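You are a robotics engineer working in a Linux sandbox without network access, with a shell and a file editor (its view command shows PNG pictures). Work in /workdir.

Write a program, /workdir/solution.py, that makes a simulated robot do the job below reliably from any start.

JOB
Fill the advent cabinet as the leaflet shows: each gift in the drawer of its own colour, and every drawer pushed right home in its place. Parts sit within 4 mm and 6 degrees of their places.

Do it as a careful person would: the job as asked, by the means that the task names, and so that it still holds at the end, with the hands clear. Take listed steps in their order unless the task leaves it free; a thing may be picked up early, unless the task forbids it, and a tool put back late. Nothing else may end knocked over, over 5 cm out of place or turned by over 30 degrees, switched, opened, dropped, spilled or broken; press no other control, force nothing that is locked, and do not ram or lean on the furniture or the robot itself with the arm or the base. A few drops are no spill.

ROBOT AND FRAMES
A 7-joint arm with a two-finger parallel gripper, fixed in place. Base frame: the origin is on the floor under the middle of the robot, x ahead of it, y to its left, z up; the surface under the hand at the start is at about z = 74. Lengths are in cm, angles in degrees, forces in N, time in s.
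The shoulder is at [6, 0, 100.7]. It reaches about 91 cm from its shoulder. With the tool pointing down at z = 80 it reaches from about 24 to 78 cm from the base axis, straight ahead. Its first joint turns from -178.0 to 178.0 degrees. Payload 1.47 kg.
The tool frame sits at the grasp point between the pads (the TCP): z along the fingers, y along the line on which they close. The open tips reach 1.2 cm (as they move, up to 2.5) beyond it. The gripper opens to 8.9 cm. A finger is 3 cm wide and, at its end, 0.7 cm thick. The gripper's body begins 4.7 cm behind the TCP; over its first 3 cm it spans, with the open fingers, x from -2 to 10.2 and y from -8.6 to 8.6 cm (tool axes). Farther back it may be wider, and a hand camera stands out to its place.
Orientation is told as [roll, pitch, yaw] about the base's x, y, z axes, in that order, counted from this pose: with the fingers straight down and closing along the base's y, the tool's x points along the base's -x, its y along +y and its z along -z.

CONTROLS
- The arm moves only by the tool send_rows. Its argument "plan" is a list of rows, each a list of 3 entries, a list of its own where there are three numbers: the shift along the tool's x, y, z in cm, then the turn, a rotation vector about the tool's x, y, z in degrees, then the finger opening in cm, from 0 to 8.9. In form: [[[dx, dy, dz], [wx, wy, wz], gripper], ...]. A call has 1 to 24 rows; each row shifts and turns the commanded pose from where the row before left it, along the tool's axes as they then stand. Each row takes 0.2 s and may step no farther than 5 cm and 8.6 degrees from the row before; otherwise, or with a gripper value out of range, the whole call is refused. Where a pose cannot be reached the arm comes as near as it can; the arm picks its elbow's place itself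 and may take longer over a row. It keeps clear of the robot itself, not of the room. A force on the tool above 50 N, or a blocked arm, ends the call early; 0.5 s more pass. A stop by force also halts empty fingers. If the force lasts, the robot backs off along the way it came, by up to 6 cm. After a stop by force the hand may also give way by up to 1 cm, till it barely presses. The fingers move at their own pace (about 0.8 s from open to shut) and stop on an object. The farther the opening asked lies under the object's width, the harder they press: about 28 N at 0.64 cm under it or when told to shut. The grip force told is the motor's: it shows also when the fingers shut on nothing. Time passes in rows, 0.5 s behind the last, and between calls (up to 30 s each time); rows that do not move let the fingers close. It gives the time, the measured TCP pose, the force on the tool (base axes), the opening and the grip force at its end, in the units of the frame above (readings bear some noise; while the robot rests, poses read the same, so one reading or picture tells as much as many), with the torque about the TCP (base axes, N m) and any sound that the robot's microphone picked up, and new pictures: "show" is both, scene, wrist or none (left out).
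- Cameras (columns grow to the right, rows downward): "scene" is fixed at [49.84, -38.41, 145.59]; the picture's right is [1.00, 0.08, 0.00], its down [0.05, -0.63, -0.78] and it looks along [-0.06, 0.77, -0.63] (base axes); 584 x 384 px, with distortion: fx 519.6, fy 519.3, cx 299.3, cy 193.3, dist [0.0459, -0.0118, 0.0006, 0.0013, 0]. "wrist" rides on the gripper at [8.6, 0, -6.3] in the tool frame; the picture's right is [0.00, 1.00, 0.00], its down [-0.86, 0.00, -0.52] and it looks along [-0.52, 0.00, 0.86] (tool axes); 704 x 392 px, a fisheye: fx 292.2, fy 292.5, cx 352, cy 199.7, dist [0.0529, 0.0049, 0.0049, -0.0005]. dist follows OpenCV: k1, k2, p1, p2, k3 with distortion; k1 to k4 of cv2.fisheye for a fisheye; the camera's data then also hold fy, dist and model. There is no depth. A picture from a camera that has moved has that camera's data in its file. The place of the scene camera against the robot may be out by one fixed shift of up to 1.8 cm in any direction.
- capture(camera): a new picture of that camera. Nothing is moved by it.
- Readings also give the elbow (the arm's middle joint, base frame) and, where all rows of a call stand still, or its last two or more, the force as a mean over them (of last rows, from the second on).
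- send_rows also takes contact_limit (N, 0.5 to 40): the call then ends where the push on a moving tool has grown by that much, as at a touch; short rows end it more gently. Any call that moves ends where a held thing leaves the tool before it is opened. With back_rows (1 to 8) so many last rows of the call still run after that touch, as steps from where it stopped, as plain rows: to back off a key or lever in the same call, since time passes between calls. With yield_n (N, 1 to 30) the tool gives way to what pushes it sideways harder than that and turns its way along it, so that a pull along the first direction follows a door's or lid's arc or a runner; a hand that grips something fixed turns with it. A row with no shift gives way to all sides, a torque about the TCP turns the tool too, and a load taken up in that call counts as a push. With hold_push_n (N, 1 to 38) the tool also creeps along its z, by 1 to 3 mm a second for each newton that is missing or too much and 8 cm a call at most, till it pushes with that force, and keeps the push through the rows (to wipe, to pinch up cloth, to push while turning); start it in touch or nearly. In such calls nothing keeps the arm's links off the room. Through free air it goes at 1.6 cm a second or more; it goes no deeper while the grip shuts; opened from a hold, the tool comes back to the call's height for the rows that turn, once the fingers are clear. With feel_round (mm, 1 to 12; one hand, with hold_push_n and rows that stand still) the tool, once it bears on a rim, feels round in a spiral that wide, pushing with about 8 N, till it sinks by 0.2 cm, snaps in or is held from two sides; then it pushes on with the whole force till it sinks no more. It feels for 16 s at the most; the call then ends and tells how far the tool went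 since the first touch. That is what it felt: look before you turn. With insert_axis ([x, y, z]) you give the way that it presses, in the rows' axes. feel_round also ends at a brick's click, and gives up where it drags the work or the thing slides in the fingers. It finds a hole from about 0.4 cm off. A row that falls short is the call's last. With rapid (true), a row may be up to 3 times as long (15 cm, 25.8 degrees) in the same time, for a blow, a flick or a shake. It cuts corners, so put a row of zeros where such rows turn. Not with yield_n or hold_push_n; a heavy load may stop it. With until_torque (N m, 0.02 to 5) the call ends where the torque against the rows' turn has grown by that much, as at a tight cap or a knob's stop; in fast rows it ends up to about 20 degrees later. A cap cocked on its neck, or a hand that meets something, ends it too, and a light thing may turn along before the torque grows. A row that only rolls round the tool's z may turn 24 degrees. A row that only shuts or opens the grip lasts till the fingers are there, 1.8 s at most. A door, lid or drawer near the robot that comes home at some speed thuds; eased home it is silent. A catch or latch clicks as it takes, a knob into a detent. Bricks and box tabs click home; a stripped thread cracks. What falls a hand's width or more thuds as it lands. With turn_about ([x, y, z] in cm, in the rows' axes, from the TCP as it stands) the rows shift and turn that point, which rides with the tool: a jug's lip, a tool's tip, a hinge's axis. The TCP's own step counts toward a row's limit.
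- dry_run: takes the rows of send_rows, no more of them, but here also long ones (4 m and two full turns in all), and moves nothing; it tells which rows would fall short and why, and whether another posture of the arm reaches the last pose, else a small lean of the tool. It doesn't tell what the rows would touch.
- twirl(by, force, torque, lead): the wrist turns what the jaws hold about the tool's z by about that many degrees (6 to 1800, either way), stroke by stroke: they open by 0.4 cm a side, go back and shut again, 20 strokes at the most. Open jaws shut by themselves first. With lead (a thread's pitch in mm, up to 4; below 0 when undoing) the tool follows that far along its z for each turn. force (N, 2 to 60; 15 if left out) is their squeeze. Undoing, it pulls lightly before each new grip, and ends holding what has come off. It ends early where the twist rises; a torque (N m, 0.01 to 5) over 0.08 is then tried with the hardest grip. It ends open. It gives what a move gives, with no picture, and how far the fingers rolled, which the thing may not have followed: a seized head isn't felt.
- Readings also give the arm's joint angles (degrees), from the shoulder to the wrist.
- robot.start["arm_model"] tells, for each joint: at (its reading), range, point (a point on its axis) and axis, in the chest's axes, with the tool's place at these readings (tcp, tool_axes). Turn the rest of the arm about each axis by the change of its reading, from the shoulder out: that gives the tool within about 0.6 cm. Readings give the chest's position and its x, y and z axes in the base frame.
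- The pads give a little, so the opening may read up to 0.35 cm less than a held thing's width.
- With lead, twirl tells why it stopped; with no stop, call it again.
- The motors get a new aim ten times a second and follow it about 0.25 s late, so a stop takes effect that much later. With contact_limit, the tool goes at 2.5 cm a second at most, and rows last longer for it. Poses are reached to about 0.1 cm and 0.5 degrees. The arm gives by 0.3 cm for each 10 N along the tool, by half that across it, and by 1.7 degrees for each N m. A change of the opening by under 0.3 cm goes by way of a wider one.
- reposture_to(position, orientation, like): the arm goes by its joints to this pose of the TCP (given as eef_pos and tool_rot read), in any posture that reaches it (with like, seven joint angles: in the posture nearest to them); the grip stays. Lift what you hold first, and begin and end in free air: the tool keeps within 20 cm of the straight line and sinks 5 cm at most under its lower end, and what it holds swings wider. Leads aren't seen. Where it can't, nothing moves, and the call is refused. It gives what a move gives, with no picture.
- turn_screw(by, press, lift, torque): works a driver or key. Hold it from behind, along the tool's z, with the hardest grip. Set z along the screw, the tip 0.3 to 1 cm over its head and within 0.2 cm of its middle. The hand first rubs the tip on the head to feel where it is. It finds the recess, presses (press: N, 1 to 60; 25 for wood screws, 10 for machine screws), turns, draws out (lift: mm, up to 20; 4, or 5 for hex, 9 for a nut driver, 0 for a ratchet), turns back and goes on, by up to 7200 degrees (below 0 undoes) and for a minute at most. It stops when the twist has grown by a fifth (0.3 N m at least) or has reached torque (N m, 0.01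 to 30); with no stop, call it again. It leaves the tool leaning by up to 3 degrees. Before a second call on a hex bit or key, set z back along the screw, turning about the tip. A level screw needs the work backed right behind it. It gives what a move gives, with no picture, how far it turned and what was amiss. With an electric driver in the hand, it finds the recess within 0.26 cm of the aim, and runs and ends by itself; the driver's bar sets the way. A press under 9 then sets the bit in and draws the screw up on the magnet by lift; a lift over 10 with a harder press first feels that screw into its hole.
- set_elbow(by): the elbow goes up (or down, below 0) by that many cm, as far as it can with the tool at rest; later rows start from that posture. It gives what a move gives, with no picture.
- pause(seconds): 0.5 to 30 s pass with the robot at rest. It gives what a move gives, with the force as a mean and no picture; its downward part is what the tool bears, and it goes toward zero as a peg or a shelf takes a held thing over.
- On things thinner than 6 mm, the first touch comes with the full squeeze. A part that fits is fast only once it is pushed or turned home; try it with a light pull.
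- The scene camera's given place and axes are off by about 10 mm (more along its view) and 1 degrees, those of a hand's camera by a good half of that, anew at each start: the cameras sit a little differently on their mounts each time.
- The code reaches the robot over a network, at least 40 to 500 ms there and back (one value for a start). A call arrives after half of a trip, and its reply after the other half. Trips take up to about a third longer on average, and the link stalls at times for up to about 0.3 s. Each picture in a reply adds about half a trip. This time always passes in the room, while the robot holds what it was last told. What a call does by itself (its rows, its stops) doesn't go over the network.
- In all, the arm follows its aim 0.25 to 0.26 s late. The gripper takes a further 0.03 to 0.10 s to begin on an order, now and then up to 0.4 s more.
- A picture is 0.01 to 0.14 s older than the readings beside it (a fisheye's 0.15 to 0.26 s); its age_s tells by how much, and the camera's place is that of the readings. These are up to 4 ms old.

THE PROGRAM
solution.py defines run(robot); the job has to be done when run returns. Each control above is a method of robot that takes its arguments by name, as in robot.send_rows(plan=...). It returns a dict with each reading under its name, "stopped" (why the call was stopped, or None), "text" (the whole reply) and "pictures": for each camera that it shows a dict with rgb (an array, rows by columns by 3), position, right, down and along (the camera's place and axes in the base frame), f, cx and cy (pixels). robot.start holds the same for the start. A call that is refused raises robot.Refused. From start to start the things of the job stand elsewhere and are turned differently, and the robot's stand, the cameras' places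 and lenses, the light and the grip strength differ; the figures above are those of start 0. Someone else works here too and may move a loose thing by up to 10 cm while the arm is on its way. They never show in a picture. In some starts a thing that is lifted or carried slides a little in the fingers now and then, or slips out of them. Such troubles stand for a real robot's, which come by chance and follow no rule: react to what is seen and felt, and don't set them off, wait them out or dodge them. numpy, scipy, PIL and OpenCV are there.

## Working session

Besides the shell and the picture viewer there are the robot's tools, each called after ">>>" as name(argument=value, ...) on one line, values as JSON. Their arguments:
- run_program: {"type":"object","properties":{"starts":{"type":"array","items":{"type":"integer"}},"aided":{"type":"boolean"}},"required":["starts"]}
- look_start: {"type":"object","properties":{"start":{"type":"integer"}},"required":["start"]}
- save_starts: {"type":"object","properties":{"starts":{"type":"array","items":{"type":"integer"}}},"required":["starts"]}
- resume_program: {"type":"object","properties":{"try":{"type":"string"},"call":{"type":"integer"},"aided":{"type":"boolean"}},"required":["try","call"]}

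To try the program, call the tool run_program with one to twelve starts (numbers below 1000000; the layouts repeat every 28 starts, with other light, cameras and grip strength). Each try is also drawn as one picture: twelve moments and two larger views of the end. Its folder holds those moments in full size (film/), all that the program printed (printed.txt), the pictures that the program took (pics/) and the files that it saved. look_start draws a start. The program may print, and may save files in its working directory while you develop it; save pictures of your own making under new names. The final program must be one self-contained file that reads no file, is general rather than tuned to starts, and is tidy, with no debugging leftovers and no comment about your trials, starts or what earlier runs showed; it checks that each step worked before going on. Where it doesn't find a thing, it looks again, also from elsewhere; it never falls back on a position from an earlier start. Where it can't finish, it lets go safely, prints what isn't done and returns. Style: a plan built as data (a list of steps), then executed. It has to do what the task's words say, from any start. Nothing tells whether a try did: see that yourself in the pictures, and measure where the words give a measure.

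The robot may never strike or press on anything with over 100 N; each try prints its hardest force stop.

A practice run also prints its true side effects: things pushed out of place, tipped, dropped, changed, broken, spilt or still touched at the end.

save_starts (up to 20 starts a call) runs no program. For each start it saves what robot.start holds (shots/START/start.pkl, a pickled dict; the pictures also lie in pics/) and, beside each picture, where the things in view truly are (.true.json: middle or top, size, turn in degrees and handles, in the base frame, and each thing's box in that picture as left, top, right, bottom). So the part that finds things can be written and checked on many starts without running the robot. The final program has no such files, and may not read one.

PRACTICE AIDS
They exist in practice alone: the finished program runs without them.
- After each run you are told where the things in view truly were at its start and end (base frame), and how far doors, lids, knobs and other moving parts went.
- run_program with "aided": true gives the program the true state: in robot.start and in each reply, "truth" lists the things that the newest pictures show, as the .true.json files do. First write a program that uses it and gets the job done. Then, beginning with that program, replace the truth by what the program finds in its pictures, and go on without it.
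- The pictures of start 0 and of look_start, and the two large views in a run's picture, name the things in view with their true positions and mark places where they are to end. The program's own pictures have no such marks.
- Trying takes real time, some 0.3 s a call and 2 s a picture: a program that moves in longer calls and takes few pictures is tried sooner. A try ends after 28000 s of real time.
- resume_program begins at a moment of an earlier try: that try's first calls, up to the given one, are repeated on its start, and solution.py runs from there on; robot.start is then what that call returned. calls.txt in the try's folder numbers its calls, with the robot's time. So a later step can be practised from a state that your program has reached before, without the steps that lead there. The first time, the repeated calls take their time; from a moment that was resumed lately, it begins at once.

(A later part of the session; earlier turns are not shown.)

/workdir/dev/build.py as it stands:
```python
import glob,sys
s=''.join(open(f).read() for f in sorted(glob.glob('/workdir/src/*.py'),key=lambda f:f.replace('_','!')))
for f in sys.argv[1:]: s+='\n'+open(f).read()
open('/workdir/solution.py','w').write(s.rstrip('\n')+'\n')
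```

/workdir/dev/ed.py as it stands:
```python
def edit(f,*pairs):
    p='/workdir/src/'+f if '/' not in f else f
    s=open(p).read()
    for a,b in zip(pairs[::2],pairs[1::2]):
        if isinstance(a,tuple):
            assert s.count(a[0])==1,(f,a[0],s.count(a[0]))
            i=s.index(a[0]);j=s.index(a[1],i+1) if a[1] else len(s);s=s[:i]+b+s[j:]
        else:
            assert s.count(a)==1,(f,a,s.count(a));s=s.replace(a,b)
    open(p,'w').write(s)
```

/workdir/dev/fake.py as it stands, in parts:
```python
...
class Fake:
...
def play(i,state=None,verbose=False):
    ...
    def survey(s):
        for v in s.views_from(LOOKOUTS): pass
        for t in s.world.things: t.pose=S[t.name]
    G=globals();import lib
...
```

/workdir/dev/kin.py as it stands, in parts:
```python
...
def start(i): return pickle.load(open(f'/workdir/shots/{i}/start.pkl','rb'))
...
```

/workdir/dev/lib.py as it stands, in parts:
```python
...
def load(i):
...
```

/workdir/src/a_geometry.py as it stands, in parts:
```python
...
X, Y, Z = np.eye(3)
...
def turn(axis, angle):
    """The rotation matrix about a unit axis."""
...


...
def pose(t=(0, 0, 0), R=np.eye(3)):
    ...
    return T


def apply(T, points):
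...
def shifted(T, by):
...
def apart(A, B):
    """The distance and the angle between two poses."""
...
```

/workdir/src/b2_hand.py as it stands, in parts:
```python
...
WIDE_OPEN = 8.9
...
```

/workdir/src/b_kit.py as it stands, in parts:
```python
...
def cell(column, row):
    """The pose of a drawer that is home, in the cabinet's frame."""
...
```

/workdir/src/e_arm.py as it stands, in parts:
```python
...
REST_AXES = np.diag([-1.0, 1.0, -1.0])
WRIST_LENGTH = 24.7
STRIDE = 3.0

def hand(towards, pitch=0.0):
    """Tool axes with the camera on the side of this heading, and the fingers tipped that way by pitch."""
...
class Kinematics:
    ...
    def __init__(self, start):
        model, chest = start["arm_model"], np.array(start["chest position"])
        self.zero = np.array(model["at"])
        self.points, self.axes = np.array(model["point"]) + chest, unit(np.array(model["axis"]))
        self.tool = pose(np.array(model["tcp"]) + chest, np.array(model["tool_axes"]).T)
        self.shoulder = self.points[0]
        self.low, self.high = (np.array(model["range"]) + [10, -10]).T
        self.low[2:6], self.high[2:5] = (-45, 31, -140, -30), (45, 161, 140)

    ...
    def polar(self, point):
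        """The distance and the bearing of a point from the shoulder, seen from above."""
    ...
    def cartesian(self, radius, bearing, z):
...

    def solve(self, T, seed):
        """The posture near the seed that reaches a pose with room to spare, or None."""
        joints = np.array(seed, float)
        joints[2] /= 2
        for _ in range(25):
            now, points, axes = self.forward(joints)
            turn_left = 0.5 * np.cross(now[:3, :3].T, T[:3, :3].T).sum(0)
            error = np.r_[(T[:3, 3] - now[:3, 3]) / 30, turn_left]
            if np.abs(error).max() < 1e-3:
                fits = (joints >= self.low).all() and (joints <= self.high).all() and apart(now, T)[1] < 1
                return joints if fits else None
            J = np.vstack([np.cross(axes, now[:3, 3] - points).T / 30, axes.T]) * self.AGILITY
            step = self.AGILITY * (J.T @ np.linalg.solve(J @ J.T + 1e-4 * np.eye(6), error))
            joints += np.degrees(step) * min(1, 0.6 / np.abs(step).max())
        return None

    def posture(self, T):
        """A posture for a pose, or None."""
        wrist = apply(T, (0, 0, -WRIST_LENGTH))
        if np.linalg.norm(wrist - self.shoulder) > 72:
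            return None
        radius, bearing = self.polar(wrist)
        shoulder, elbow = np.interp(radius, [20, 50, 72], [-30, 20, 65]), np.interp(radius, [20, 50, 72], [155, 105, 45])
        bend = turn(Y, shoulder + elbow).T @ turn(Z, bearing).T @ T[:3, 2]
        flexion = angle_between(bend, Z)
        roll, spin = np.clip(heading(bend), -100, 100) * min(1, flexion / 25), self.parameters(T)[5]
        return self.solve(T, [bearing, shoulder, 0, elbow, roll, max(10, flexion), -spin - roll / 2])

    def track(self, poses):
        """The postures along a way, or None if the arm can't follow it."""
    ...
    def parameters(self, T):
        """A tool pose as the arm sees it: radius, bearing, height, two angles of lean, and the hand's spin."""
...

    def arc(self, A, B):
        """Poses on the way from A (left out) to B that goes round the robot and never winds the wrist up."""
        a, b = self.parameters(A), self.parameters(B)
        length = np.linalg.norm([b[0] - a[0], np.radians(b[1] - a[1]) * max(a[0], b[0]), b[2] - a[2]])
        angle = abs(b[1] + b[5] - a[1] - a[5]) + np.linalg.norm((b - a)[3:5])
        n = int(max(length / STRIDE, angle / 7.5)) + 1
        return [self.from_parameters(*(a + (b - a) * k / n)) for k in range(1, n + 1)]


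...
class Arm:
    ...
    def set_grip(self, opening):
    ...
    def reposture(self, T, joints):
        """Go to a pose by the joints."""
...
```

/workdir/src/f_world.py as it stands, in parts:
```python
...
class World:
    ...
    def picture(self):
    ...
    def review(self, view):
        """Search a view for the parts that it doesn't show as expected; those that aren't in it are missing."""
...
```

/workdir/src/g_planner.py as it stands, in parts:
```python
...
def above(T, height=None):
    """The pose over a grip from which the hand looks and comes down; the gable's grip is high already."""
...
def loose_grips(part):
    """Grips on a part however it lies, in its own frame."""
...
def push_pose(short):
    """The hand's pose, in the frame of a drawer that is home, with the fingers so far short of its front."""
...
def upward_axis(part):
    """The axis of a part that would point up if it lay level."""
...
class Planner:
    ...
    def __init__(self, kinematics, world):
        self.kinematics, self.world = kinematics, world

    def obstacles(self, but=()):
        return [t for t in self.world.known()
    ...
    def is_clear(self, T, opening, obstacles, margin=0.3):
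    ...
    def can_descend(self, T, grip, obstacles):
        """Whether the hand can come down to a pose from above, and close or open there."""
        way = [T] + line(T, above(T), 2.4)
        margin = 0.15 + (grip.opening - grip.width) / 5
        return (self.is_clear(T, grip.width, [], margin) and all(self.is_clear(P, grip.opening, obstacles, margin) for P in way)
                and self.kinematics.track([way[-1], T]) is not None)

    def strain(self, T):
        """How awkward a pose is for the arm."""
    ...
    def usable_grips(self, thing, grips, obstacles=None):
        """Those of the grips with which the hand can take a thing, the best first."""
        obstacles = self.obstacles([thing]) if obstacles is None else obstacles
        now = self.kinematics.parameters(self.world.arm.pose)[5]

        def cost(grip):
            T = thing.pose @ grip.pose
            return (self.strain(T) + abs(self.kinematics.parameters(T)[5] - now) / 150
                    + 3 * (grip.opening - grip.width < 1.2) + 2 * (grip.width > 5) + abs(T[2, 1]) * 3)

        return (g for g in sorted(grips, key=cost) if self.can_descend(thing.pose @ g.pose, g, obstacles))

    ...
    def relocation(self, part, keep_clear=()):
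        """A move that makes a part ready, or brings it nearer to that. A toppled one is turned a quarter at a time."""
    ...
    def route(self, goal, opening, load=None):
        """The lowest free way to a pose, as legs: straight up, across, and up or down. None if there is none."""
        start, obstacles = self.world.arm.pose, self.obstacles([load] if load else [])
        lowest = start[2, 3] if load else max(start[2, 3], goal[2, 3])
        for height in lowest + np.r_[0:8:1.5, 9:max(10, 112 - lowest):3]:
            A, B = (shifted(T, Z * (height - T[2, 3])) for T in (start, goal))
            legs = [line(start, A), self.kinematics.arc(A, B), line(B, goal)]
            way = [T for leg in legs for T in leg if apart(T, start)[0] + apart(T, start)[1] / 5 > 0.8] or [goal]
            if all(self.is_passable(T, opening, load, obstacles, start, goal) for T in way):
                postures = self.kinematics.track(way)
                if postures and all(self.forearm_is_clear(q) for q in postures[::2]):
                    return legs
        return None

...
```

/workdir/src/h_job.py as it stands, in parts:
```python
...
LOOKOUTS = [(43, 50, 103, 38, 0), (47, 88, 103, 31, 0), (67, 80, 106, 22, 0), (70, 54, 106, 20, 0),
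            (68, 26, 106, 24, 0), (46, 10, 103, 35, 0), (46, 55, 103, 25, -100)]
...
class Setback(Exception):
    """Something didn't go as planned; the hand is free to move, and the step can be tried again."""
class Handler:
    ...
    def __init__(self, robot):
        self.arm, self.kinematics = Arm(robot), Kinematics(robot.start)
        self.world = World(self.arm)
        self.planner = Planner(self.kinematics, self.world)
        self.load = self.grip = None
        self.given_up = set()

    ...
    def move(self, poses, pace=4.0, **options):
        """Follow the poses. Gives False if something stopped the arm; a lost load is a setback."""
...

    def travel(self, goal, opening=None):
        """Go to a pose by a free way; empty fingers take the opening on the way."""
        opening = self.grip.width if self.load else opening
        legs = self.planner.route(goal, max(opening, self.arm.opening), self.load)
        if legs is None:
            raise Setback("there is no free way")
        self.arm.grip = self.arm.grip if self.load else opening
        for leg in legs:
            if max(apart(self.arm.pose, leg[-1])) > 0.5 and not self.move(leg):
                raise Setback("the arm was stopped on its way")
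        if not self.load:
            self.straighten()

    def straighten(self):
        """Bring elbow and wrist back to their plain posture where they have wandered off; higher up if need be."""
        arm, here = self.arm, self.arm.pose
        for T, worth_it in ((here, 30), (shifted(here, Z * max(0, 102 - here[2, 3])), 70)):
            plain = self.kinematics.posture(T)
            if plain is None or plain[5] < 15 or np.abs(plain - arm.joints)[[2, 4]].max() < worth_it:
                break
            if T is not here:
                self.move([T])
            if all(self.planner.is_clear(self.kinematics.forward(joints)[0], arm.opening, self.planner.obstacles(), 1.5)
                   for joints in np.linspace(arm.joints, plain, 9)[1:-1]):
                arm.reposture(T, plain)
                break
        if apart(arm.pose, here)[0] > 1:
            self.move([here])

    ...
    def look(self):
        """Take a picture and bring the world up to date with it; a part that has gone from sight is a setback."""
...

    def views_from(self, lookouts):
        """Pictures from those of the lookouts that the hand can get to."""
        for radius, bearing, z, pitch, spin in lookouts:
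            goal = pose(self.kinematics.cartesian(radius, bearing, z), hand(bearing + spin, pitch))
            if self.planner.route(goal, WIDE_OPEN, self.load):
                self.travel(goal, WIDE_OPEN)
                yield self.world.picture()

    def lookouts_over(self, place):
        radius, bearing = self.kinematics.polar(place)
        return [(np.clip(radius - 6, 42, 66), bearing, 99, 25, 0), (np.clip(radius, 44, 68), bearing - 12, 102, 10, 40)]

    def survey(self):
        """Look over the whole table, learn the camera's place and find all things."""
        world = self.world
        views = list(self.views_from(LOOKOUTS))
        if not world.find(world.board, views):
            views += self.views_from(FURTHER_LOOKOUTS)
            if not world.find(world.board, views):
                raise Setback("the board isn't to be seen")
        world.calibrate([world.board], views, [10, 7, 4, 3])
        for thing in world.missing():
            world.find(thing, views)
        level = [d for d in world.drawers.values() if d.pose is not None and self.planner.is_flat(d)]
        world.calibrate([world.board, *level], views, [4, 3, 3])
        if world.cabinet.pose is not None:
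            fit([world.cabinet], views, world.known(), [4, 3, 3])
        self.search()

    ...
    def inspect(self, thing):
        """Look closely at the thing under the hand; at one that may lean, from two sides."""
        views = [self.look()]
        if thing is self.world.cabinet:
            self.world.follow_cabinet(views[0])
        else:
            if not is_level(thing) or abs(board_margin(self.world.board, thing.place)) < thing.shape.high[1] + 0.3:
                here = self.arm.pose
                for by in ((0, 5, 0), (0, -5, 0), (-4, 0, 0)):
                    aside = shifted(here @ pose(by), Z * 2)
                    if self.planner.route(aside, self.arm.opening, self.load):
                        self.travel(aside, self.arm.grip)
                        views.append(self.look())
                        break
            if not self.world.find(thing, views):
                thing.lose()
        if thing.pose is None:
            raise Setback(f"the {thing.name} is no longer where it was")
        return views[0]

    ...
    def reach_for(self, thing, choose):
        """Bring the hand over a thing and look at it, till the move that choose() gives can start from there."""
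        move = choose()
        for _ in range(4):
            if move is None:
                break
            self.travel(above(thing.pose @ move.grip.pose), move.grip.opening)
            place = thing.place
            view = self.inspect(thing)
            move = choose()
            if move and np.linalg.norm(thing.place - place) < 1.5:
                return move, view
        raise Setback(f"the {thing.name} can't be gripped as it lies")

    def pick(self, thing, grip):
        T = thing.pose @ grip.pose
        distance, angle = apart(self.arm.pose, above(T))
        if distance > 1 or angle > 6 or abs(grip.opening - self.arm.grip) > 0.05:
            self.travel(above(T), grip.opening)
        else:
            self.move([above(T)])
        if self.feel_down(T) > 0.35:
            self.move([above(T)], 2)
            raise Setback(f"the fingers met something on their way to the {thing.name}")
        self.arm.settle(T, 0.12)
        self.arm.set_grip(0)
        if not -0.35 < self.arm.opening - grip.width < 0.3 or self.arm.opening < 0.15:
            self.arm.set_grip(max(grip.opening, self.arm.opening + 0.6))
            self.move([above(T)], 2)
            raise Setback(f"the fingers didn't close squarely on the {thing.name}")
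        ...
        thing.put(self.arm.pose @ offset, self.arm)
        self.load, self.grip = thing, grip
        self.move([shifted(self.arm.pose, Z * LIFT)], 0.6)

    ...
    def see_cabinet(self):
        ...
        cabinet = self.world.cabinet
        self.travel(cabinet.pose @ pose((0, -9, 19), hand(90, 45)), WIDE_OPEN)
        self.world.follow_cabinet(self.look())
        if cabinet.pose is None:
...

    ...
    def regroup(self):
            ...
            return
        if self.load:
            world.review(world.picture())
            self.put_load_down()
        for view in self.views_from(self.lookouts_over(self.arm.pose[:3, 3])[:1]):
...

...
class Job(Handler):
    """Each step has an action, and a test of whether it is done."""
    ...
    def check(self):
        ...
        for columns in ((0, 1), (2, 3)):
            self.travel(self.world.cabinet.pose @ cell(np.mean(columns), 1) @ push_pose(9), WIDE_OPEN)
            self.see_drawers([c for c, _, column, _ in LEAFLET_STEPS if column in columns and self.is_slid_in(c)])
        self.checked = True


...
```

```bash
cd /workdir/dev; cat > p1.py <<'E'
from ed import edit
edit('e_arm.py',
"(-45, 31, -140, -30), (45, 161, 140)","(-45, 31, -140, -30), (45, 173, 140)",
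'''    def arc(self, A, B):''','''    def raised(self, T, height):
        """The pose brought to a height; far out, the hand leans outward as much as the arm's length needs."""
        T = shifted(T, Z * (height - T[2, 3]))
        outward = turn(Z, self.polar(T[:3, 3])[1]) @ -Y
        options = [pose(T[:3, 3], turn(outward, lean) @ T[:3, :3]) for lean in range(0, 41, 5)]
        return next((P for P in options if self.stretch(P) < FULL_STRETCH - 0.3), T)

    def arc(self, A, B):''',
'''        wrist = apply(T, (0, 0, -WRIST_LENGTH))
        if np.linalg.norm(wrist - self.shoulder) > 72:
            return None
        radius, bearing = self.polar(wrist)
''','''        if self.stretch(T) > FULL_STRETCH:
            return None
        radius, bearing = self.polar(apply(T, (0, 0, -WRIST_LENGTH)))
''',
'''    def solve(self, T, seed):''','''    def stretch(self, T):
        """How far the wrist is from the shoulder."""
        return np.linalg.norm(apply(T, (0, 0, -WRIST_LENGTH)) - self.shoulder)

    def solve(self, T, seed):''',
"WRIST_LENGTH = 24.7\n","WRIST_LENGTH, FULL_STRETCH = 24.7, 72.0\n")
edit('g_planner.py',
'''        self.kinematics, self.world = kinematics, world
''','''        self.kinematics, self.world = kinematics, world
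        self.failures = []
''',
'''        return (self.is_clear(T, grip.width, [], margin) and all(self.is_clear(P, grip.opening, obstacles, margin) for P in way)
                and self.kinematics.track([way[-1], T]) is not None)
''','''        if not (self.is_clear(T, grip.width, [], margin) and all(self.is_clear(P, grip.opening, obstacles, margin) for P in way)
                and self.is_clear(way[-1], grip.opening, obstacles, 1.0)):
            return False
        postures = self.kinematics.track([way[-1], T])
        return postures is not None and all(joints[5] > 6 for joints in postures)
''',
'''        """Those of the grips with which the hand can take a thing, the best first."""''',
'''        """Those of the grips with which the hand can take a thing: the best first, those that have failed last."""''',
'''            return (self.strain(T) + abs(self.kinematics.parameters(T)[5] - now) / 150
''','''            failed = sum(np.allclose(T[:3, 3], F[:3, 3], atol=1) and apart(T, F)[1] < 20 for F in self.failures)
            return (self.strain(T) + abs(self.kinematics.parameters(T)[5] - now) / 150 + 3 * failed
''',
'''            A, B = (shifted(T, Z * (height - T[2, 3])) for T in (start, goal))
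''','''            A, B = (self.kinematics.raised(T, height) for T in (start, goal))
''')
edit('h_job.py',
'''        self.load = self.grip = None
''','''        self.load = self.grip = self.aim = None
''',
('''    def travel(self, goal, opening=None):''','''    def straighten(self):'''),
'''    def way_to(self, goal, opening):
        """A free way to a pose. Fingers that have far to go close before it, or open after it."""
        widths = (self.grip.width,) if self.load else (opening, self.arm.opening)
        return self.planner.route(goal, min(max(widths), min(widths) + 1), self.load)

    def travel(self, goal, opening=None):
        """Go to a pose by a free way; empty fingers take the opening."""
        arm, legs = self.arm, self.way_to(goal, opening)
        if legs is None:
            raise Setback("there is no free way")
        if not self.load and opening < arm.opening - 1:
            arm.set_grip(opening)
        elif not self.load and opening < arm.opening + 1:
            arm.grip = opening
        for leg in legs:
            if max(apart(arm.pose, leg[-1])) > 0.5 and not self.move(leg):
                raise Setback("the arm was stopped on its way")
        if not self.load:
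            if arm.grip != opening:
                arm.set_grip(opening)
            self.straighten()

''',
('''    def views_from(self, lookouts):''','''    def lookouts_over('''),
'''    def views_from(self, lookouts):
        """Pictures from those of the lookouts that the hand can get to."""
        for radius, bearing, z, pitch, spin in lookouts:
            goal = pose(self.kinematics.cartesian(radius, bearing, z), hand(bearing + spin, pitch))
            if self.way_to(goal, WIDE_OPEN):
                self.travel(goal, WIDE_OPEN)
                yield self.world.picture()

    def travel_to_one_of(self, goals, opening):
        self.travel(next((goal for goal in goals if self.way_to(goal, opening)), goals[0]), opening)

''',
'''                for by in ((0, 5, 0), (0, -5, 0), (-4, 0, 0)):
                    aside = shifted(here @ pose(by), Z * 2)
                    if self.planner.route(aside, self.arm.opening, self.load):
                        self.travel(aside, self.arm.grip)
                        views.append(self.look())
                        break
''','''                asides = [shifted(here @ pose(by), Z * 2) for by in ((0, 5, 0), (0, -5, 0), (-4, 0, 0))]
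                self.travel_to_one_of(asides + [here], self.arm.grip)
                views.append(self.look())
''',
'''            self.travel(above(thing.pose @ move.grip.pose), move.grip.opening)
''','''            self.aim = thing.pose @ move.grip.pose
            self.travel(above(self.aim), move.grip.opening)
''',
'''        T = thing.pose @ grip.pose
        distance, angle''','''        T = self.aim = thing.pose @ grip.pose
        distance, angle''',
'''        self.load, self.grip = thing, grip
''','''        self.load, self.grip, self.aim = thing, grip, None
''',
'''        self.travel(cabinet.pose @ pose((0, -9, 19), hand(90, 45)), WIDE_OPEN)
''','''        self.travel_to_one_of([cabinet.pose @ pose((0, -back, z), hand(90, pitch))
                               for back, z, pitch in ((9, 19, 45), (8, 19, 30), (6, 20, 15))], WIDE_OPEN)
''',
'''        if self.load:
            world.review(world.picture())
''','''        if self.aim is not None:
            self.planner.failures.append(self.aim)
            self.aim = None
        if self.load:
            world.review(world.picture())
''',
'''            self.travel(self.world.cabinet.pose @ cell(np.mean(columns), 1) @ push_pose(9), WIDE_OPEN)
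''','''            middle = self.world.cabinet.pose @ cell(np.mean(columns), 1)
            self.travel_to_one_of([middle @ push_pose(short) for short in (9, 7, 5)], WIDE_OPEN)
''')
E
python p1.py; export OMP_NUM_THREADS=1; (timeout 550 python fake.py '[0,1,2,3,4,5,6]' > f1.txt 2>&1 & timeout 550 python fake.py '[7,8,9,10,11,12]' > f2.txt 2>&1; wait); cut -c1-420 f1.txt f2.txt | head -50
```

```text
0 The cabinet is filled. | t 861 calls 457 pics 60 rep 0 cpu 51 short 0 [] extra 8 {}
1 The cabinet is filled. | t 909 calls 485 pics 65 rep 0 cpu 38 short 0 [] extra 9 {}
2 The cabinet is filled. | t 868 calls 465 pics 62 rep 0 cpu 45 short 0 [] extra 8 {}
3 The cabinet is filled. | t 934 calls 510 pics 65 rep 0 cpu 41 short 0 [] extra 12 {}
4 The cabinet is filled. | t 859 calls 468 pics 62 rep 0 cpu 43 short 0 [] extra 9 {}
5 The cabinet is filled. | t 857 calls 467 pics 62 rep 0 cpu 33 short 0 [] extra 8 {}
6 The cabinet is filled. | t 962 calls 518 pics 68 rep 0 cpu 41 short 0 [] extra 12 {}
7 The cabinet is filled. | t 862 calls 457 pics 59 rep 0 cpu 44 short 0 [] extra 8 {}
8 The cabinet is filled. | t 890 calls 479 pics 63 rep 0 cpu 35 short 0 [] extra 9 {}
9 The cabinet is filled. | t 816 calls 444 pics 60 rep 0 cpu 38 short 0 [] extra 7 {}
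10 The cabinet is filled. | t 831 calls 446 pics 59 rep 0 cpu 33 short 0 [] extra 7 {}
11 The cabinet is filled. | t 913 calls 495 pics 65 rep 0 cpu 40 short 0 [] extra 11 {}
```

```bash
cd /workdir/dev; ls state*.pkl; export OMP_NUM_THREADS=1; timeout 150 python -u fake.py '[12]' v 2>&1 | cut -c1-300 | head -60
```

```text
state0.pkl
state1.pkl
state10.pkl
state11.pkl
state12.pkl
state2.pkl
state3.pkl
state4.pkl
state5.pkl
state6.pkl
state7.pkl
state8.pkl
state9.pkl
find the things
stand the cabinet on the board
      noway [ 38.   6. 105.   0.   0. 174.] -> [66.  2. 86.  0. -0. 57.] load None post [  1.93  43.08  -0.    73.06  -0.    63.85 -57.18] touch [] ['relocate', 'reach_for', 'reach_for']
  there is no free way
stand the cabinet on the board
  there is no free way
stand the cabinet on the board
  there is no free way
stand the cabinet on the board
  there is no free way
stand the cabinet on the board
  there is no free way
stand the cabinet on the board
  there is no free way
stand the cabinet on the board
  there is no free way
stand the cabinet on the board
  there is no free way
put the red gift into its drawer
   pick red drawer [48. 38. 79.  0. -0. 46.] t 8
   pick red gift [ 37.  24.  78.   0.   0. -57.] t 36
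put the green gift into its drawer
   pick green drawer [52. -8. 79.  0. -0. 89.] t 73
   pick yellow drawer [ 66.   2.  79.   0.  -0. -33.] t 97
  the green gift can't be gripped as it lies
put the green gift into its drawer
```

```bash
cd /workdir/dev; cat > p1.py <<'E'
from ed import edit
edit('h_job.py',
('''    def views_from(self, lookouts):''','''    def travel_to_one_of('''),
'''    def lookout(self, radius, bearing, z, pitch, spin):
        return pose(self.kinematics.cartesian(radius, bearing, z), hand(bearing + spin, pitch))

    def views_from(self, lookouts):
        """Pictures from those of the lookouts that the hand can get to."""
        for goal in itertools.starmap(self.lookout, lookouts):
            if self.way_to(goal, WIDE_OPEN):
                self.travel(goal, WIDE_OPEN)
                yield self.world.picture()

''',
'''        world = self.world
        views = list(self.views_from(LOOKOUTS))
''','''        world, first = self.world, self.lookout(*LOOKOUTS[0])
        if not self.way_to(first, WIDE_OPEN) or abs(self.arm.joints[6]) > 150:
            self.arm.reposture(first, self.kinematics.posture(first))
        views = list(self.views_from(LOOKOUTS))
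''')
edit('/workdir/dev/fake.py',"        for v in s.views_from(LOOKOUTS): pass\n","        f=s.lookout(*LOOKOUTS[0]);s.arm.reposture(f,s.kinematics.posture(f))\n        for v in s.views_from(LOOKOUTS): pass\n")
E
python p1.py; export OMP_NUM_THREADS=1; timeout 250 python -u fake.py '[12]' 2>&1 | cut -c1-300 | head -60; python - <<'E'
import pickle
for i in range(28):
    s=pickle.load(open(f'/workdir/shots/{i}/start.pkl','rb'));print(i,[round(x) for x in s['eef_pos']],[round(x) for x in s['joint angles']],end=' | ' if i%2==0 else '\n')
E
cd /workdir; python dev/build.py exp/debug.py
```

```text
      nogrip green gift [76. -3.] z 75.3 tilt 32 margin -1.6 leaf [ -3.38 -16.44   1.32] cab [32.6  -0.47  0.35] [4, 4, 4, 4]
0 [40, 35, 105] [44, 2, 2, 101, 0, 77, -134] | 1 [39, 7, 110] [72, -40, -39, 119, -24, 94, -142]
2 [41, 24, 111] [42, -11, -7, 106, -1, 85, -145] | 3 [4, 39, 103] [91, -17, 2, 123, 0, 73, -88]
4 [42, 18, 109] [80, -20, -44, 111, -14, 84, -140] | 5 [30, 41, 104] [59, -1, 0, 106, 0, 75, -121]
6 [40, 24, 105] [46, -13, -9, 118, -2, 75, -142] | 7 [19, 36, 110] [69, -17, 0, 113, 0, 84, -110]
8 [39, 36, 106] [47, 2, 0, 98, 0, 79, -132] | 9 [23, 43, 107] [66, -3, 2, 104, 0, 79, -112]
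10 [36, 14, 102] [66, -34, -33, 133, -18, 77, -137] | 11 [16, 49, 108] [79, 5, 0, 92, 0, 83, -101]
12 [43, 4, 105] [83, -45, -54, 122, -35, 89, -141] | 13 [40, 4, 107] [80, -50, -47, 123, -34, 95, -138]
14 [9, 47, 113] [84, -1, 2, 92, 0, 89, -94] | 15 [-2, 43, 111] [99, -8, 2, 102, 0, 86, -80]
16 [16, 47, 104] [77, 0, 1, 105, 0, 75, -102] | 17 [12, 48, 107] [82, 0, 1, 99, 0, 80, -97]
18 [-10, 40, 106] [110, -9, 1, 112, 0, 77, -69] | 19 [14, 40, 105] [79, -14, 0, 119, 0, 75, -101]
20 [38, 11, 104] [70, -39, -38, 130, -23, 83, -138] | 21 [12, 40, 102] [81, -14, 0, 123, 0, 72, -99]
22 [39, 5, 112] [78, -45, -42, 116, -28, 99, -139] | 23 [22, 40, 111] [69, -8, 0, 102, 0, 86, -111]
24 [25, 38, 104] [64, -10, 0, 116, 0, 74, -116] | 25 [24, 31, 110] [59, -23, 0, 118, 0, 86, -121]
26 [37, 12, 109] [70, -36, -34, 123, -19, 88, -139] | 27 [47, 25, 110] [26, 1, 5, 93, 0, 86, -149]
```

```bash
cd /workdir/dev; cat > a2.py <<'E'
from fake import *
R=Fake(12);S=pickle.load(open('state12.pkl','rb'));j=Job(R);w=j.world;P=j.planner;K=j.kinematics
for t in w.things: t.pose=S[t.name]
g=w.gifts['green'];print(g.pose, upward_axis(g))
t0=time.time()
for gr in P.usable_grips(g,loose_grips(g)): print(K.parameters(g.pose@gr.pose),gr.opening,Z@gr.pose[:3,:3])
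print(time.time()-t0)
import cProfile,pstats
pr=cProfile.Profile();pr.enable();m=P.relocation(g);pr.disable();print(m);pstats.Stats(pr).sort_stats('cumtime').print_stats(12)
E
OMP_NUM_THREADS=1 timeout 300 python a2.py 2>&1 | cut -c1-160| head -50
```

```text
[[ 0.82  0.37  0.44 81.9 ]
 [-0.27  0.92 -0.28 -3.88]
 [-0.51  0.11  0.85 75.32]
 [ 0.    0.    0.    1.  ]] [0. 0. 1.]
[ 75.53  -3.    77.6   -4.32 -30.29 -20.6 ] 4.1 [ 0.87  0.   -0.48]
[ 75.53  -3.    77.6   -4.32 -30.29 -20.6 ] 3.3 [ 0.87  0.   -0.48]
0.4005289077758789
None
         5686165 function calls (5627357 primitive calls) in 11.736 seconds

   Ordered by: cumulative time
   List reduced from 192 to 12 due to restriction <12>

   ncalls  tottime  percall  cumtime  percall filename:lineno(function)
        1    0.000    0.000   11.737   11.737 <string>:1297(relocation)
    287/1    0.001    0.000   11.737   11.737 {built-in method builtins.next}
        3    0.000    0.000   11.737    3.912 <string>:1310(<genexpr>)
        2    0.016    0.008   11.737    5.868 <string>:1283(move_to_spot)
      286    0.002    0.000    8.693    0.030 <string>:1258(is_ready)
      286    0.002    0.000    8.461    0.030 <string>:1250(has_grip)
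     1698    0.018    0.000    7.716    0.005 <string>:1222(can_descend)
      557    0.007    0.000    6.610    0.012 <string>:1248(<genexpr>)
52762/22368    0.067    0.000    5.482    0.000 {built-in method builtins.any}
    34832    0.073    0.000    5.464    0.000 <string>:1210(touched)
   100140    0.070    0.000    5.337    0.000 <string>:1212(<genexpr>)
    50070    1.629    0.000    5.267    0.000 <string>:162(is_near)
```

>>> run_program(starts=[2], aided=true)

```text
start 2: the program ran to its end; ended at 1479 s after 704 calls; force stops 0; side effects: none; picture: runs/011_start2/film.png
truly, at the start (base frame, cm): advent cabinet middle [40.6, 50.5, 83.5], turned -45.0 degrees; red drawer middle [24.5, 59.1, 76.7], turned -45.0 degrees; red ribbon reel middle [21.1, 41.4, 75.8], turned 29.0 degrees; green drawer middle [38.7, 25.9, 76.7], turned 127.0 degrees; green ink cube middle [51.3, 52.2, 74.9], turned -145.0 degrees; yellow drawer middle [61.1, 25.7, 76.5], turned 91.0 degrees; yellow glitter pot middle [30.3, 44.5, 75.9], turned 72.0 degrees; blue drawer middle [7.5, 55.9, 76.7], turned 80.0 degrees; blue tiny parcel middle [35.1, 32.5, 75.8], turned -160.0 degrees; pink drawer middle [44.1, 17.9, 76.7], turned 179.0 degrees; pink ink cube middle [15.0, 39.1, 75.3], turned 46.0 degrees; teal drawer middle [18.3, 65.3, 76.7], turned -45.0 degrees; teal glitter pot middle [15.5, 71.1, 75.0], turned 5.0 degrees; orange drawer middle [18.2, 49.1, 76.7], turned 56.0 degrees; orange tiny parcel middle [39.7, 34.6, 75.8], turned 50.0 degrees; purple drawer middle [54.1, 35.7, 76.7], turned 134.0 degrees
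truly, at the end (base frame, cm): advent cabinet middle [39.3, 49.1, 83.5], turned -44.0 degrees; red drawer middle [32.4, 53.4, 84.5], turned -44.0 degrees; green drawer middle [36.2, 49.7, 84.5], turned -44.0 degrees; yellow drawer middle [40.0, 46.0, 84.5], turned -44.0 degrees; blue drawer middle [43.9, 42.2, 84.5], turned -44.0 degrees; pink drawer middle [32.4, 53.4, 80.3], turned -44.0 degrees; teal drawer middle [36.2, 49.7, 80.3], turned -44.0 degrees; orange drawer middle [40.0, 46.0, 80.3], turned -44.0 degrees; purple drawer middle [43.8, 42.3, 80.3], turned -44.0 degrees; black project board middle [33.6, 43.5, 74.4], turned -45.0 degrees
 2.50 [48. 45. 80. 45.  5. 96.]
    [71 c575] set down [47.36 27.61 75.81]
    [72 c582] picked orange gift op 2.19 of 2.20 [ 50.  34.  80.   0.  -0. -50.]
    [73 c586] load orange gift 0.23 0.0 [-0.12  0.24  2.47]
slide the orange drawer into its cell
    [73 c599] reposture
    [74 c604] picked orange drawer op 4.8 of 4.80 [50. 73. 80. 29. -9. 73.]
    [75 c608] cab [ 0.   -0.02] 0.03 sup 0.83
    [75 c608] load orange drawer 0.17 1.2 [2.11 0.24 2.95]
    [75 c615] cell True [-0.28  0.15  0.6 ] q [  4.  23.  45. 131. -91.  14.  83.]
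push the orange drawer home
    [75 c621] t1295 row 8: touch  F [-0.6  0.2 -0.5] q  push_home
    [76 c623] cab [-0.02 -0.  ] 0.01 sup 0.81
    [76 c623] home orange drawer True -0.02 0.90
put the purple gift into its drawer
    [77 c633] picked purple drawer op 4.82 of 4.80 [59. 36. 81.  0. -0.  8.]
    [77 c636] t1330 row 12: touch  F [-0.2  0.   0.2] q  feel_down
    [77 c638] set down [53.97 30.6  76.7 ]
    [78 c644] find purple gift [35.38 41.64 75.8 ] tilt 0 [0.77 0.   0.   1.  ]
    [78 c649] picked purple gift op 2.57 of 2.60 [ 50.  55.  80. -16. -42. -20.]
    [78 c655] set down [23.   43.83 75.8 ]
    [79 c661] picked purple gift op 2.56 of 2.63 [47. 69. 80.  0. -0. -2.]
    [80 c665] find purple drawer [53.96 30.31 76.7 ] tilt 0 [0.8  0.31 0.   1.  ]
    [80 c665] load purple gift 0.03 0.0 [0.07 0.2  2.76]
slide the purple drawer into its cell
    [81 c674] find purple drawer [53.99 29.97 76.7 ] tilt 0 [0.74 0.31 0.   1.  ]
    [81 c678] picked purple drawer op 4.81 of 4.80 [ 54.  30.  80.  21. -22.  43.]
    [82 c682] cab [0.01 0.02] -0.06 sup 0.79
    [82 c682] load purple drawer 0.52 4.1 [2.   0.19 3.28]
    [82 c688] cell True [ 0.04 -2.05 -1.1 ] q [-59. -38. 114. 133. 103.  21. -73.]
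push the purple drawer home
    [82 c694] t1456 row 13: touch  F [ 1.3 -0.5  0. ] q  push_home
    [83 c696] cab [ 0.02 -0.  ] 0.03 sup 0.77
    [83 c696] home purple drawer True -0.04 0.86
check the cabinet
    [84 c700] cab [-0.02  0.03] -0.18 sup 0.81
    [84 c700] home red drawer True -0.11 0.96
    [84 c700] home green drawer True -0.11 0.91
    [84 c700] home pink drawer True -0.07 0.82
    [84 c700] home teal drawer True -0.03 0.78
    [85 c702] cab [ 0.02 -0.03] 0.38 sup 0.78
    [85 c702] home yellow drawer True -0.08 0.97
    [85 c702] home blue drawer True -0.11 0.89
    [85 c702] home orange drawer True -0.03 0.88
    [85 c702] home purple drawer True -0.03 0.75
The cabinet is filled.
    [85 c704] real 1776 cpu 182
```

```bash
cd /workdir; cut -c1-170 runs/011_start2/printed.txt | head -230
```

```text
find the things
    [0 c5] reposture
    [6 c19] cam [ 0.74 -0.24  1.18] [-0.04  0.01  0.43] missing [] odd [('yellow drawer', 16)]
stand the cabinet on the board
    [7 c23] cab [-0.15  0.03] -0.18 sup 0.90
    [7 c28] picked cabinet op 0.4 of 0.40 [  63.   55.   93.   -0.   -0. -100.]
    [7 c32] set down [36.47 46.15 74.9 ]
    [8 c36] cab [0.04 0.05] 0.03 sup 0.83
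put the red gift into its drawer
    [9 c44] picked red gift op 2.58 of 2.60 [ 44.  70.  80.   0.   0. -16.]
    [10 c48] load red gift 0.00 0.0 [-0.09  0.01  2.72]
slide the red drawer into its cell
    [11 c67] picked red drawer op 4.81 of 4.80 [ 60.  74.  80. -14. -26. -28.]
    [12 c71] cab [-0.01 -0.  ] -0.28 sup 0.77
    [12 c71] load red drawer 0.05 1.4 [2.14 0.2  2.91]
    [12 c78] cell True [ 0.5  -0.92 -3.1 ] q [ 78.  12. -13. 131. -33.  13.  52.]
push the red drawer home
    [12 c85] t196 row 11: touch  F [0.  0.1 0. ] q  push_home
    [13 c87] cab [-0.03 -0.01] 0.07 sup 0.76
    [13 c87] home red drawer True -0.05 0.91
put the green gift into its drawer
    [14 c97] picked green drawer op 4.8 of 4.80 [41. 38. 80. -0.  0. -1.]
    [14 c101] t230 row 12: touch  F [ 0.3 -0.7  0.2] q  feel_down
    [14 c103] set down [47.75 27.68 76.7 ]
    [15 c113] picked green gift op 2.42 of 2.40 [ 69.  49.  79.   0.  -0. -14.]
    [16 c117] load green gift 0.01 0.0 [-0.05  0.    2.65]
slide the green drawer into its cell
    [17 c135] picked green drawer op 4.81 of 4.80 [ 48.  31.  80.  20. -22.  43.]
    [18 c139] cab [ 0.01 -0.01] 0.06 sup 0.79
    [18 c139] load green drawer 0.09 1.9 [2.19 0.17 2.85]
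    [18 c146] cell True [ 0.07  0.78 -0.8 ] q [ 32.  11.  26. 133. -49.  14.  57.]
push the green drawer home
    [19 c154] cab [-0.01 -0.01] 0.01 sup 0.79
    [19 c154] home green drawer True -0.03 0.91
put the yellow gift into its drawer
    [21 c162] find yellow drawer [60.24 25.41 76.7 ] tilt 14 [0.85 0.38 0.   2.  ]
    [21 c168] picked yellow drawer op 4.82 of 4.80 [ 60.  25.  81.  10.  -4. -23.]
    [21 c171] t371 row 11: touch  F [-0.7  0.7 -0.1] q  feel_down
    [21 c173] set down [51.05 24.37 76.7 ]
    [22 c183] picked yellow gift op 2.43 of 2.52 [ 50.  62.  80. -42. -16. -70.]
    [22 c188] set down [26.72 40.12 75.9 ]
    [23 c195] picked yellow gift op 2.43 of 2.50 [ 45.  62.  80.   0.  -0. -56.]
  the yellow gift slipped out of the fingers
    [23 c198] t430 row 1: the held thing left the tool  F [0.3 0.7 1.6] q  travel
  the arm was stopped on its way
put the yellow gift into its drawer
    [25 c211] picked yellow drawer op 5.61 of 5.60 [ 51.  28.  81.   0.  -0. -51.]
    [25 c214] t466 row 11: touch  F [-0.6  0.2 -0.2] q  feel_down
    [25 c216] set down [52.57 25.9  76.7 ]
    [26 c223] picked yellow gift op 2.43 of 2.50 [ 50.  34.  81.   0.  -0. -67.]
    [27 c227] load yellow gift 0.21 0.0 [-0.24  0.2   2.74]
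slide the yellow drawer into its cell
    [28 c250] picked yellow drawer op 4.81 of 4.80 [ 55.  26.  80.  25.  17. 124.]
    [29 c254] cab [0.04 0.04] 0.20 sup 0.80
    [29 c254] load yellow drawer 0.16 0.3 [2.03 0.21 2.84]
    [29 c258] cell True [-0.42 -0.71 -2.  ] q [-84. -10. 140. 142.   3.   0.  10.]
push the yellow drawer home
    [29 c264] t564 row 11: touch  F [ 0.7 -0.4  0.5] q  push_home
    [30 c266] cab [-0.01 -0.01] -0.05 sup 0.78
    [30 c266] home yellow drawer True -0.04 0.95
put the blue gift into its drawer
    [30 c270] reposture
    [31 c271] find blue gift [35.13 32.25 75.81] tilt 0 [0.76 0.32 0.   1.  ]
    [31 c275] picked blue gift op 2.21 of 2.20 [ 43.  48.  80.   0.   0. -28.]
    [33 c282] load blue gift 0.00 0.0 [-0.04 -0.    2.65]
slide the blue drawer into its cell
    [33 c296] reposture
  the blue drawer can't be gripped as it lies
slide the blue drawer into its cell
    [38 c317] picked blue drawer op 4.81 of 4.80 [56. 89. 81. -0. -0. 81.]
    [38 c320] t674 row 12: touch  F [0.1 1.2 1.3] q  feel_down
    [38 c322] set down [ 8.61 54.65 76.7 ]
    [39 c325] find blue drawer [ 8.68 54.75 76.7 ] tilt 0 [0.8  0.35 0.   1.  ]
    [39 c330] picked blue drawer op 4.79 of 4.80 [ 52.  85.  80.  20. -22.  43.]
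    [40 c334] cab [ 0.02 -0.  ] 0.13 sup 0.77
    [40 c334] load blue drawer 0.10 1.4 [2.22 0.23 2.84]
    [40 c341] cell True [ 0.49 -0.21 -2.1 ] q [ 28.   7.  17. 141. -26.   4.  25.]
push the blue drawer home
    [41 c349] cab [0.12 0.15] 0.94 sup 0.77
    [41 c349] home blue drawer True -0.06 0.88
put the pink gift into its drawer
    [43 c356] find pink gift [14.87 38.86 75.04] tilt 29 [ 0.88 -0.1   0.03  2.  ]
  the pink gift can't be gripped as it lies
put the pink gift into its drawer
    [46 c367] find pink gift [14.9  38.92 74.9 ] tilt 0 [ 0.6 -0.3  0.   2. ]
  the fingers didn't close squarely on the pink gift
put the pink gift into its drawer
    [47 c381] reposture
    [49 c385] find pink gift [14.91 38.93 75.16] tilt 22 [ 0.52 -0.44  0.08  2.  ]
  the pink gift can't be gripped as it lies
put the pink gift into its drawer
    [50 c393] reposture
    [52 c402] picked pink gift op 2.42 of 2.40 [ 39.  77.  79. -15. -26. -32.]
    [52 c406] t847 row 12: touch  F [-0.2  0.   1.1] q  feel_down
    [52 c408] set down [ 6.38 52.81 75.8 ]
    [53 c410] NOT FOUND pink gift 1
  the pink gift is no longer where it was
    [54 c414] find pink gift [ 6.89 52.69 75.8 ] tilt 0 [0.47 0.   0.   1.  ]
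put the pink gift into its drawer
    [55 c423] picked pink gift op 2.39 of 2.40 [53. 89. 80. -0.  0.  1.]
    [56 c427] load pink gift 0.01 0.0 [0.02 0.   2.72]
slide the pink drawer into its cell
    [57 c442] picked pink drawer op 4.79 of 4.80 [  43.   28.   80.  -27.   14. -118.]
    [58 c447] cab [-0.03  0.02] -0.28 sup 0.80
    [58 c447] load pink drawer 0.14 1.6 [1.97 0.2  2.68]
    [58 c450] t940 row 8: touch  F [0.3 0.2 0.3] q  try_cell
    [58 c451] cell True [-1.   -0.41 -0.3 ] q [ 68.  19.  -6. 129. -53.   7.  68.]
push the pink drawer home
    [59 c459] cab [-0.01 -0.01] -0.05 sup 0.80
    [59 c459] home pink drawer True -0.03 0.86
put the teal gift into its drawer
    [60 c468] picked teal drawer op 4.8 of 4.80 [ 67.  79.  81.   0.  -0. -34.]
    [60 c473] set down [ 8.61 54.65 76.7 ]
    [60 c477] reposture
    [62 c484] t1016 row 17: touch  F [ 0.2 -0.1  0.2] q  feel_down
  the fingers met something on their way to the teal gift
put the teal gift into its drawer
    [65 c503] picked teal gift op 2.48 of 2.50 [ 71.  82.  79.  31. -32.  44.]
    [65 c509] set down [19.81 59.2  75.9 ]
    [66 c516] picked teal gift op 2.44 of 2.50 [61. 77. 81. -0. -0. 18.]
    [67 c520] load teal gift 0.01 0.0 [0.03 0.19 2.9 ]
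slide the teal drawer into its cell
    [68 c537] picked teal drawer op 4.79 of 4.80 [ 52.  85.  80.  20. -22.  43.]
    [69 c541] cab [0.03 0.03] 0.04 sup 0.84
    [69 c541] load teal drawer 0.12 1.6 [2.2  0.25 2.82]
    [69 c548] cell True [ 2.67 -1.31  1.8 ] q [ 94.  19. -31. 138.   5.  -1.  16.]
push the teal drawer home
    [69 c555] t1157 row 11: touch  F [-0.9  0.1 -0.5] q  push_home
    [70 c557] cab [-0.02  0.02] 0.03 sup 0.86
    [70 c557] home teal drawer True -0.02 0.89
put the orange gift into its drawer
    [70 c562] reposture
    [71 c563] find orange gift [39.82 34.55 75.81] tilt 0 [0.76 0.01 0.03 1.  ]
    [71 c570] picked orange gift op 2.5 of 2.50 [48. 45. 80. 45.  5. 96.]
    [71 c575] set down [47.36 27.61 75.81]
    [72 c582] picked orange gift op 2.19 of 2.20 [ 50.  34.  80.   0.  -0. -50.]
    [73 c586] load orange gift 0.23 0.0 [-0.12  0.24  2.47]
slide the orange drawer into its cell
    [73 c599] reposture
    [74 c604] picked orange drawer op 4.8 of 4.80 [50. 73. 80. 29. -9. 73.]
    [75 c608] cab [ 0.   -0.02] 0.03 sup 0.83
    [75 c608] load orange drawer 0.17 1.2 [2.11 0.24 2.95]
    [75 c615] cell True [-0.28  0.15  0.6 ] q [  4.  23.  45. 131. -91.  14.  83.]
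push the orange drawer home
    [75 c621] t1295 row 8: touch  F [-0.6  0.2 -0.5] q  push_home
    [76 c623] cab [-0.02 -0.  ] 0.01 sup 0.81
    [76 c623] home orange drawer True -0.02 0.90
put the purple gift into its drawer
    [77 c633] picked purple drawer op 4.82 of 4.80 [59. 36. 81.  0. -0.  8.]
    [77 c636] t1330 row 12: touch  F [-0.2  0.   0.2] q  feel_down
    [77 c638] set down [53.97 30.6  76.7 ]
    [78 c644] find purple gift [35.38 41.64 75.8 ] tilt 0 [0.77 0.   0.   1.  ]
    [78 c649] picked purple gift op 2.57 of 2.60 [ 50.  55.  80. -16. -42. -20.]
    [78 c655] set down [23.   43.83 75.8 ]
    [79 c661] picked purple gift op 2.56 of 2.63 [47. 69. 80.  0. -0. -2.]
    [80 c665] find purple drawer [53.96 30.31 76.7 ] tilt 0 [0.8  0.31 0.   1.  ]
    [80 c665] load purple gift 0.03 0.0 [0.07 0.2  2.76]
slide the purple drawer into its cell
    [81 c674] find purple drawer [53.99 29.97 76.7 ] tilt 0 [0.74 0.31 0.   1.  ]
    [81 c678] picked purple drawer op 4.81 of 4.80 [ 54.  30.  80.  21. -22.  43.]
    [82 c682] cab [0.01 0.02] -0.06 sup 0.79
    [82 c682] load purple drawer 0.52 4.1 [2.   0.19 3.28]
    [82 c688] cell True [ 0.04 -2.05 -1.1 ] q [-59. -38. 114. 133. 103.  21. -73.]
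push the purple drawer home
    [82 c694] t1456 row 13: touch  F [ 1.3 -0.5  0. ] q  push_home
    [83 c696] cab [ 0.02 -0.  ] 0.03 sup 0.77
    [83 c696] home purple drawer True -0.04 0.86
check the cabinet
    [84 c700] cab [-0.02  0.03] -0.18 sup 0.81
    [84 c700] home red drawer True -0.11 0.96
    [84 c700] home green drawer True -0.11 0.91
    [84 c700] home pink drawer True -0.07 0.82
    [84 c700] home teal drawer True -0.03 0.78
    [85 c702] cab [ 0.02 -0.03] 0.38 sup 0.78
    [85 c702] home yellow drawer True -0.08 0.97
    [85 c702] home blue drawer True -0.11 0.89
    [85 c702] home orange drawer True -0.03 0.88
    [85 c702] home purple drawer True -0.03 0.75
The cabinet is filled.
    [85 c704] real 1776 cpu 182
```

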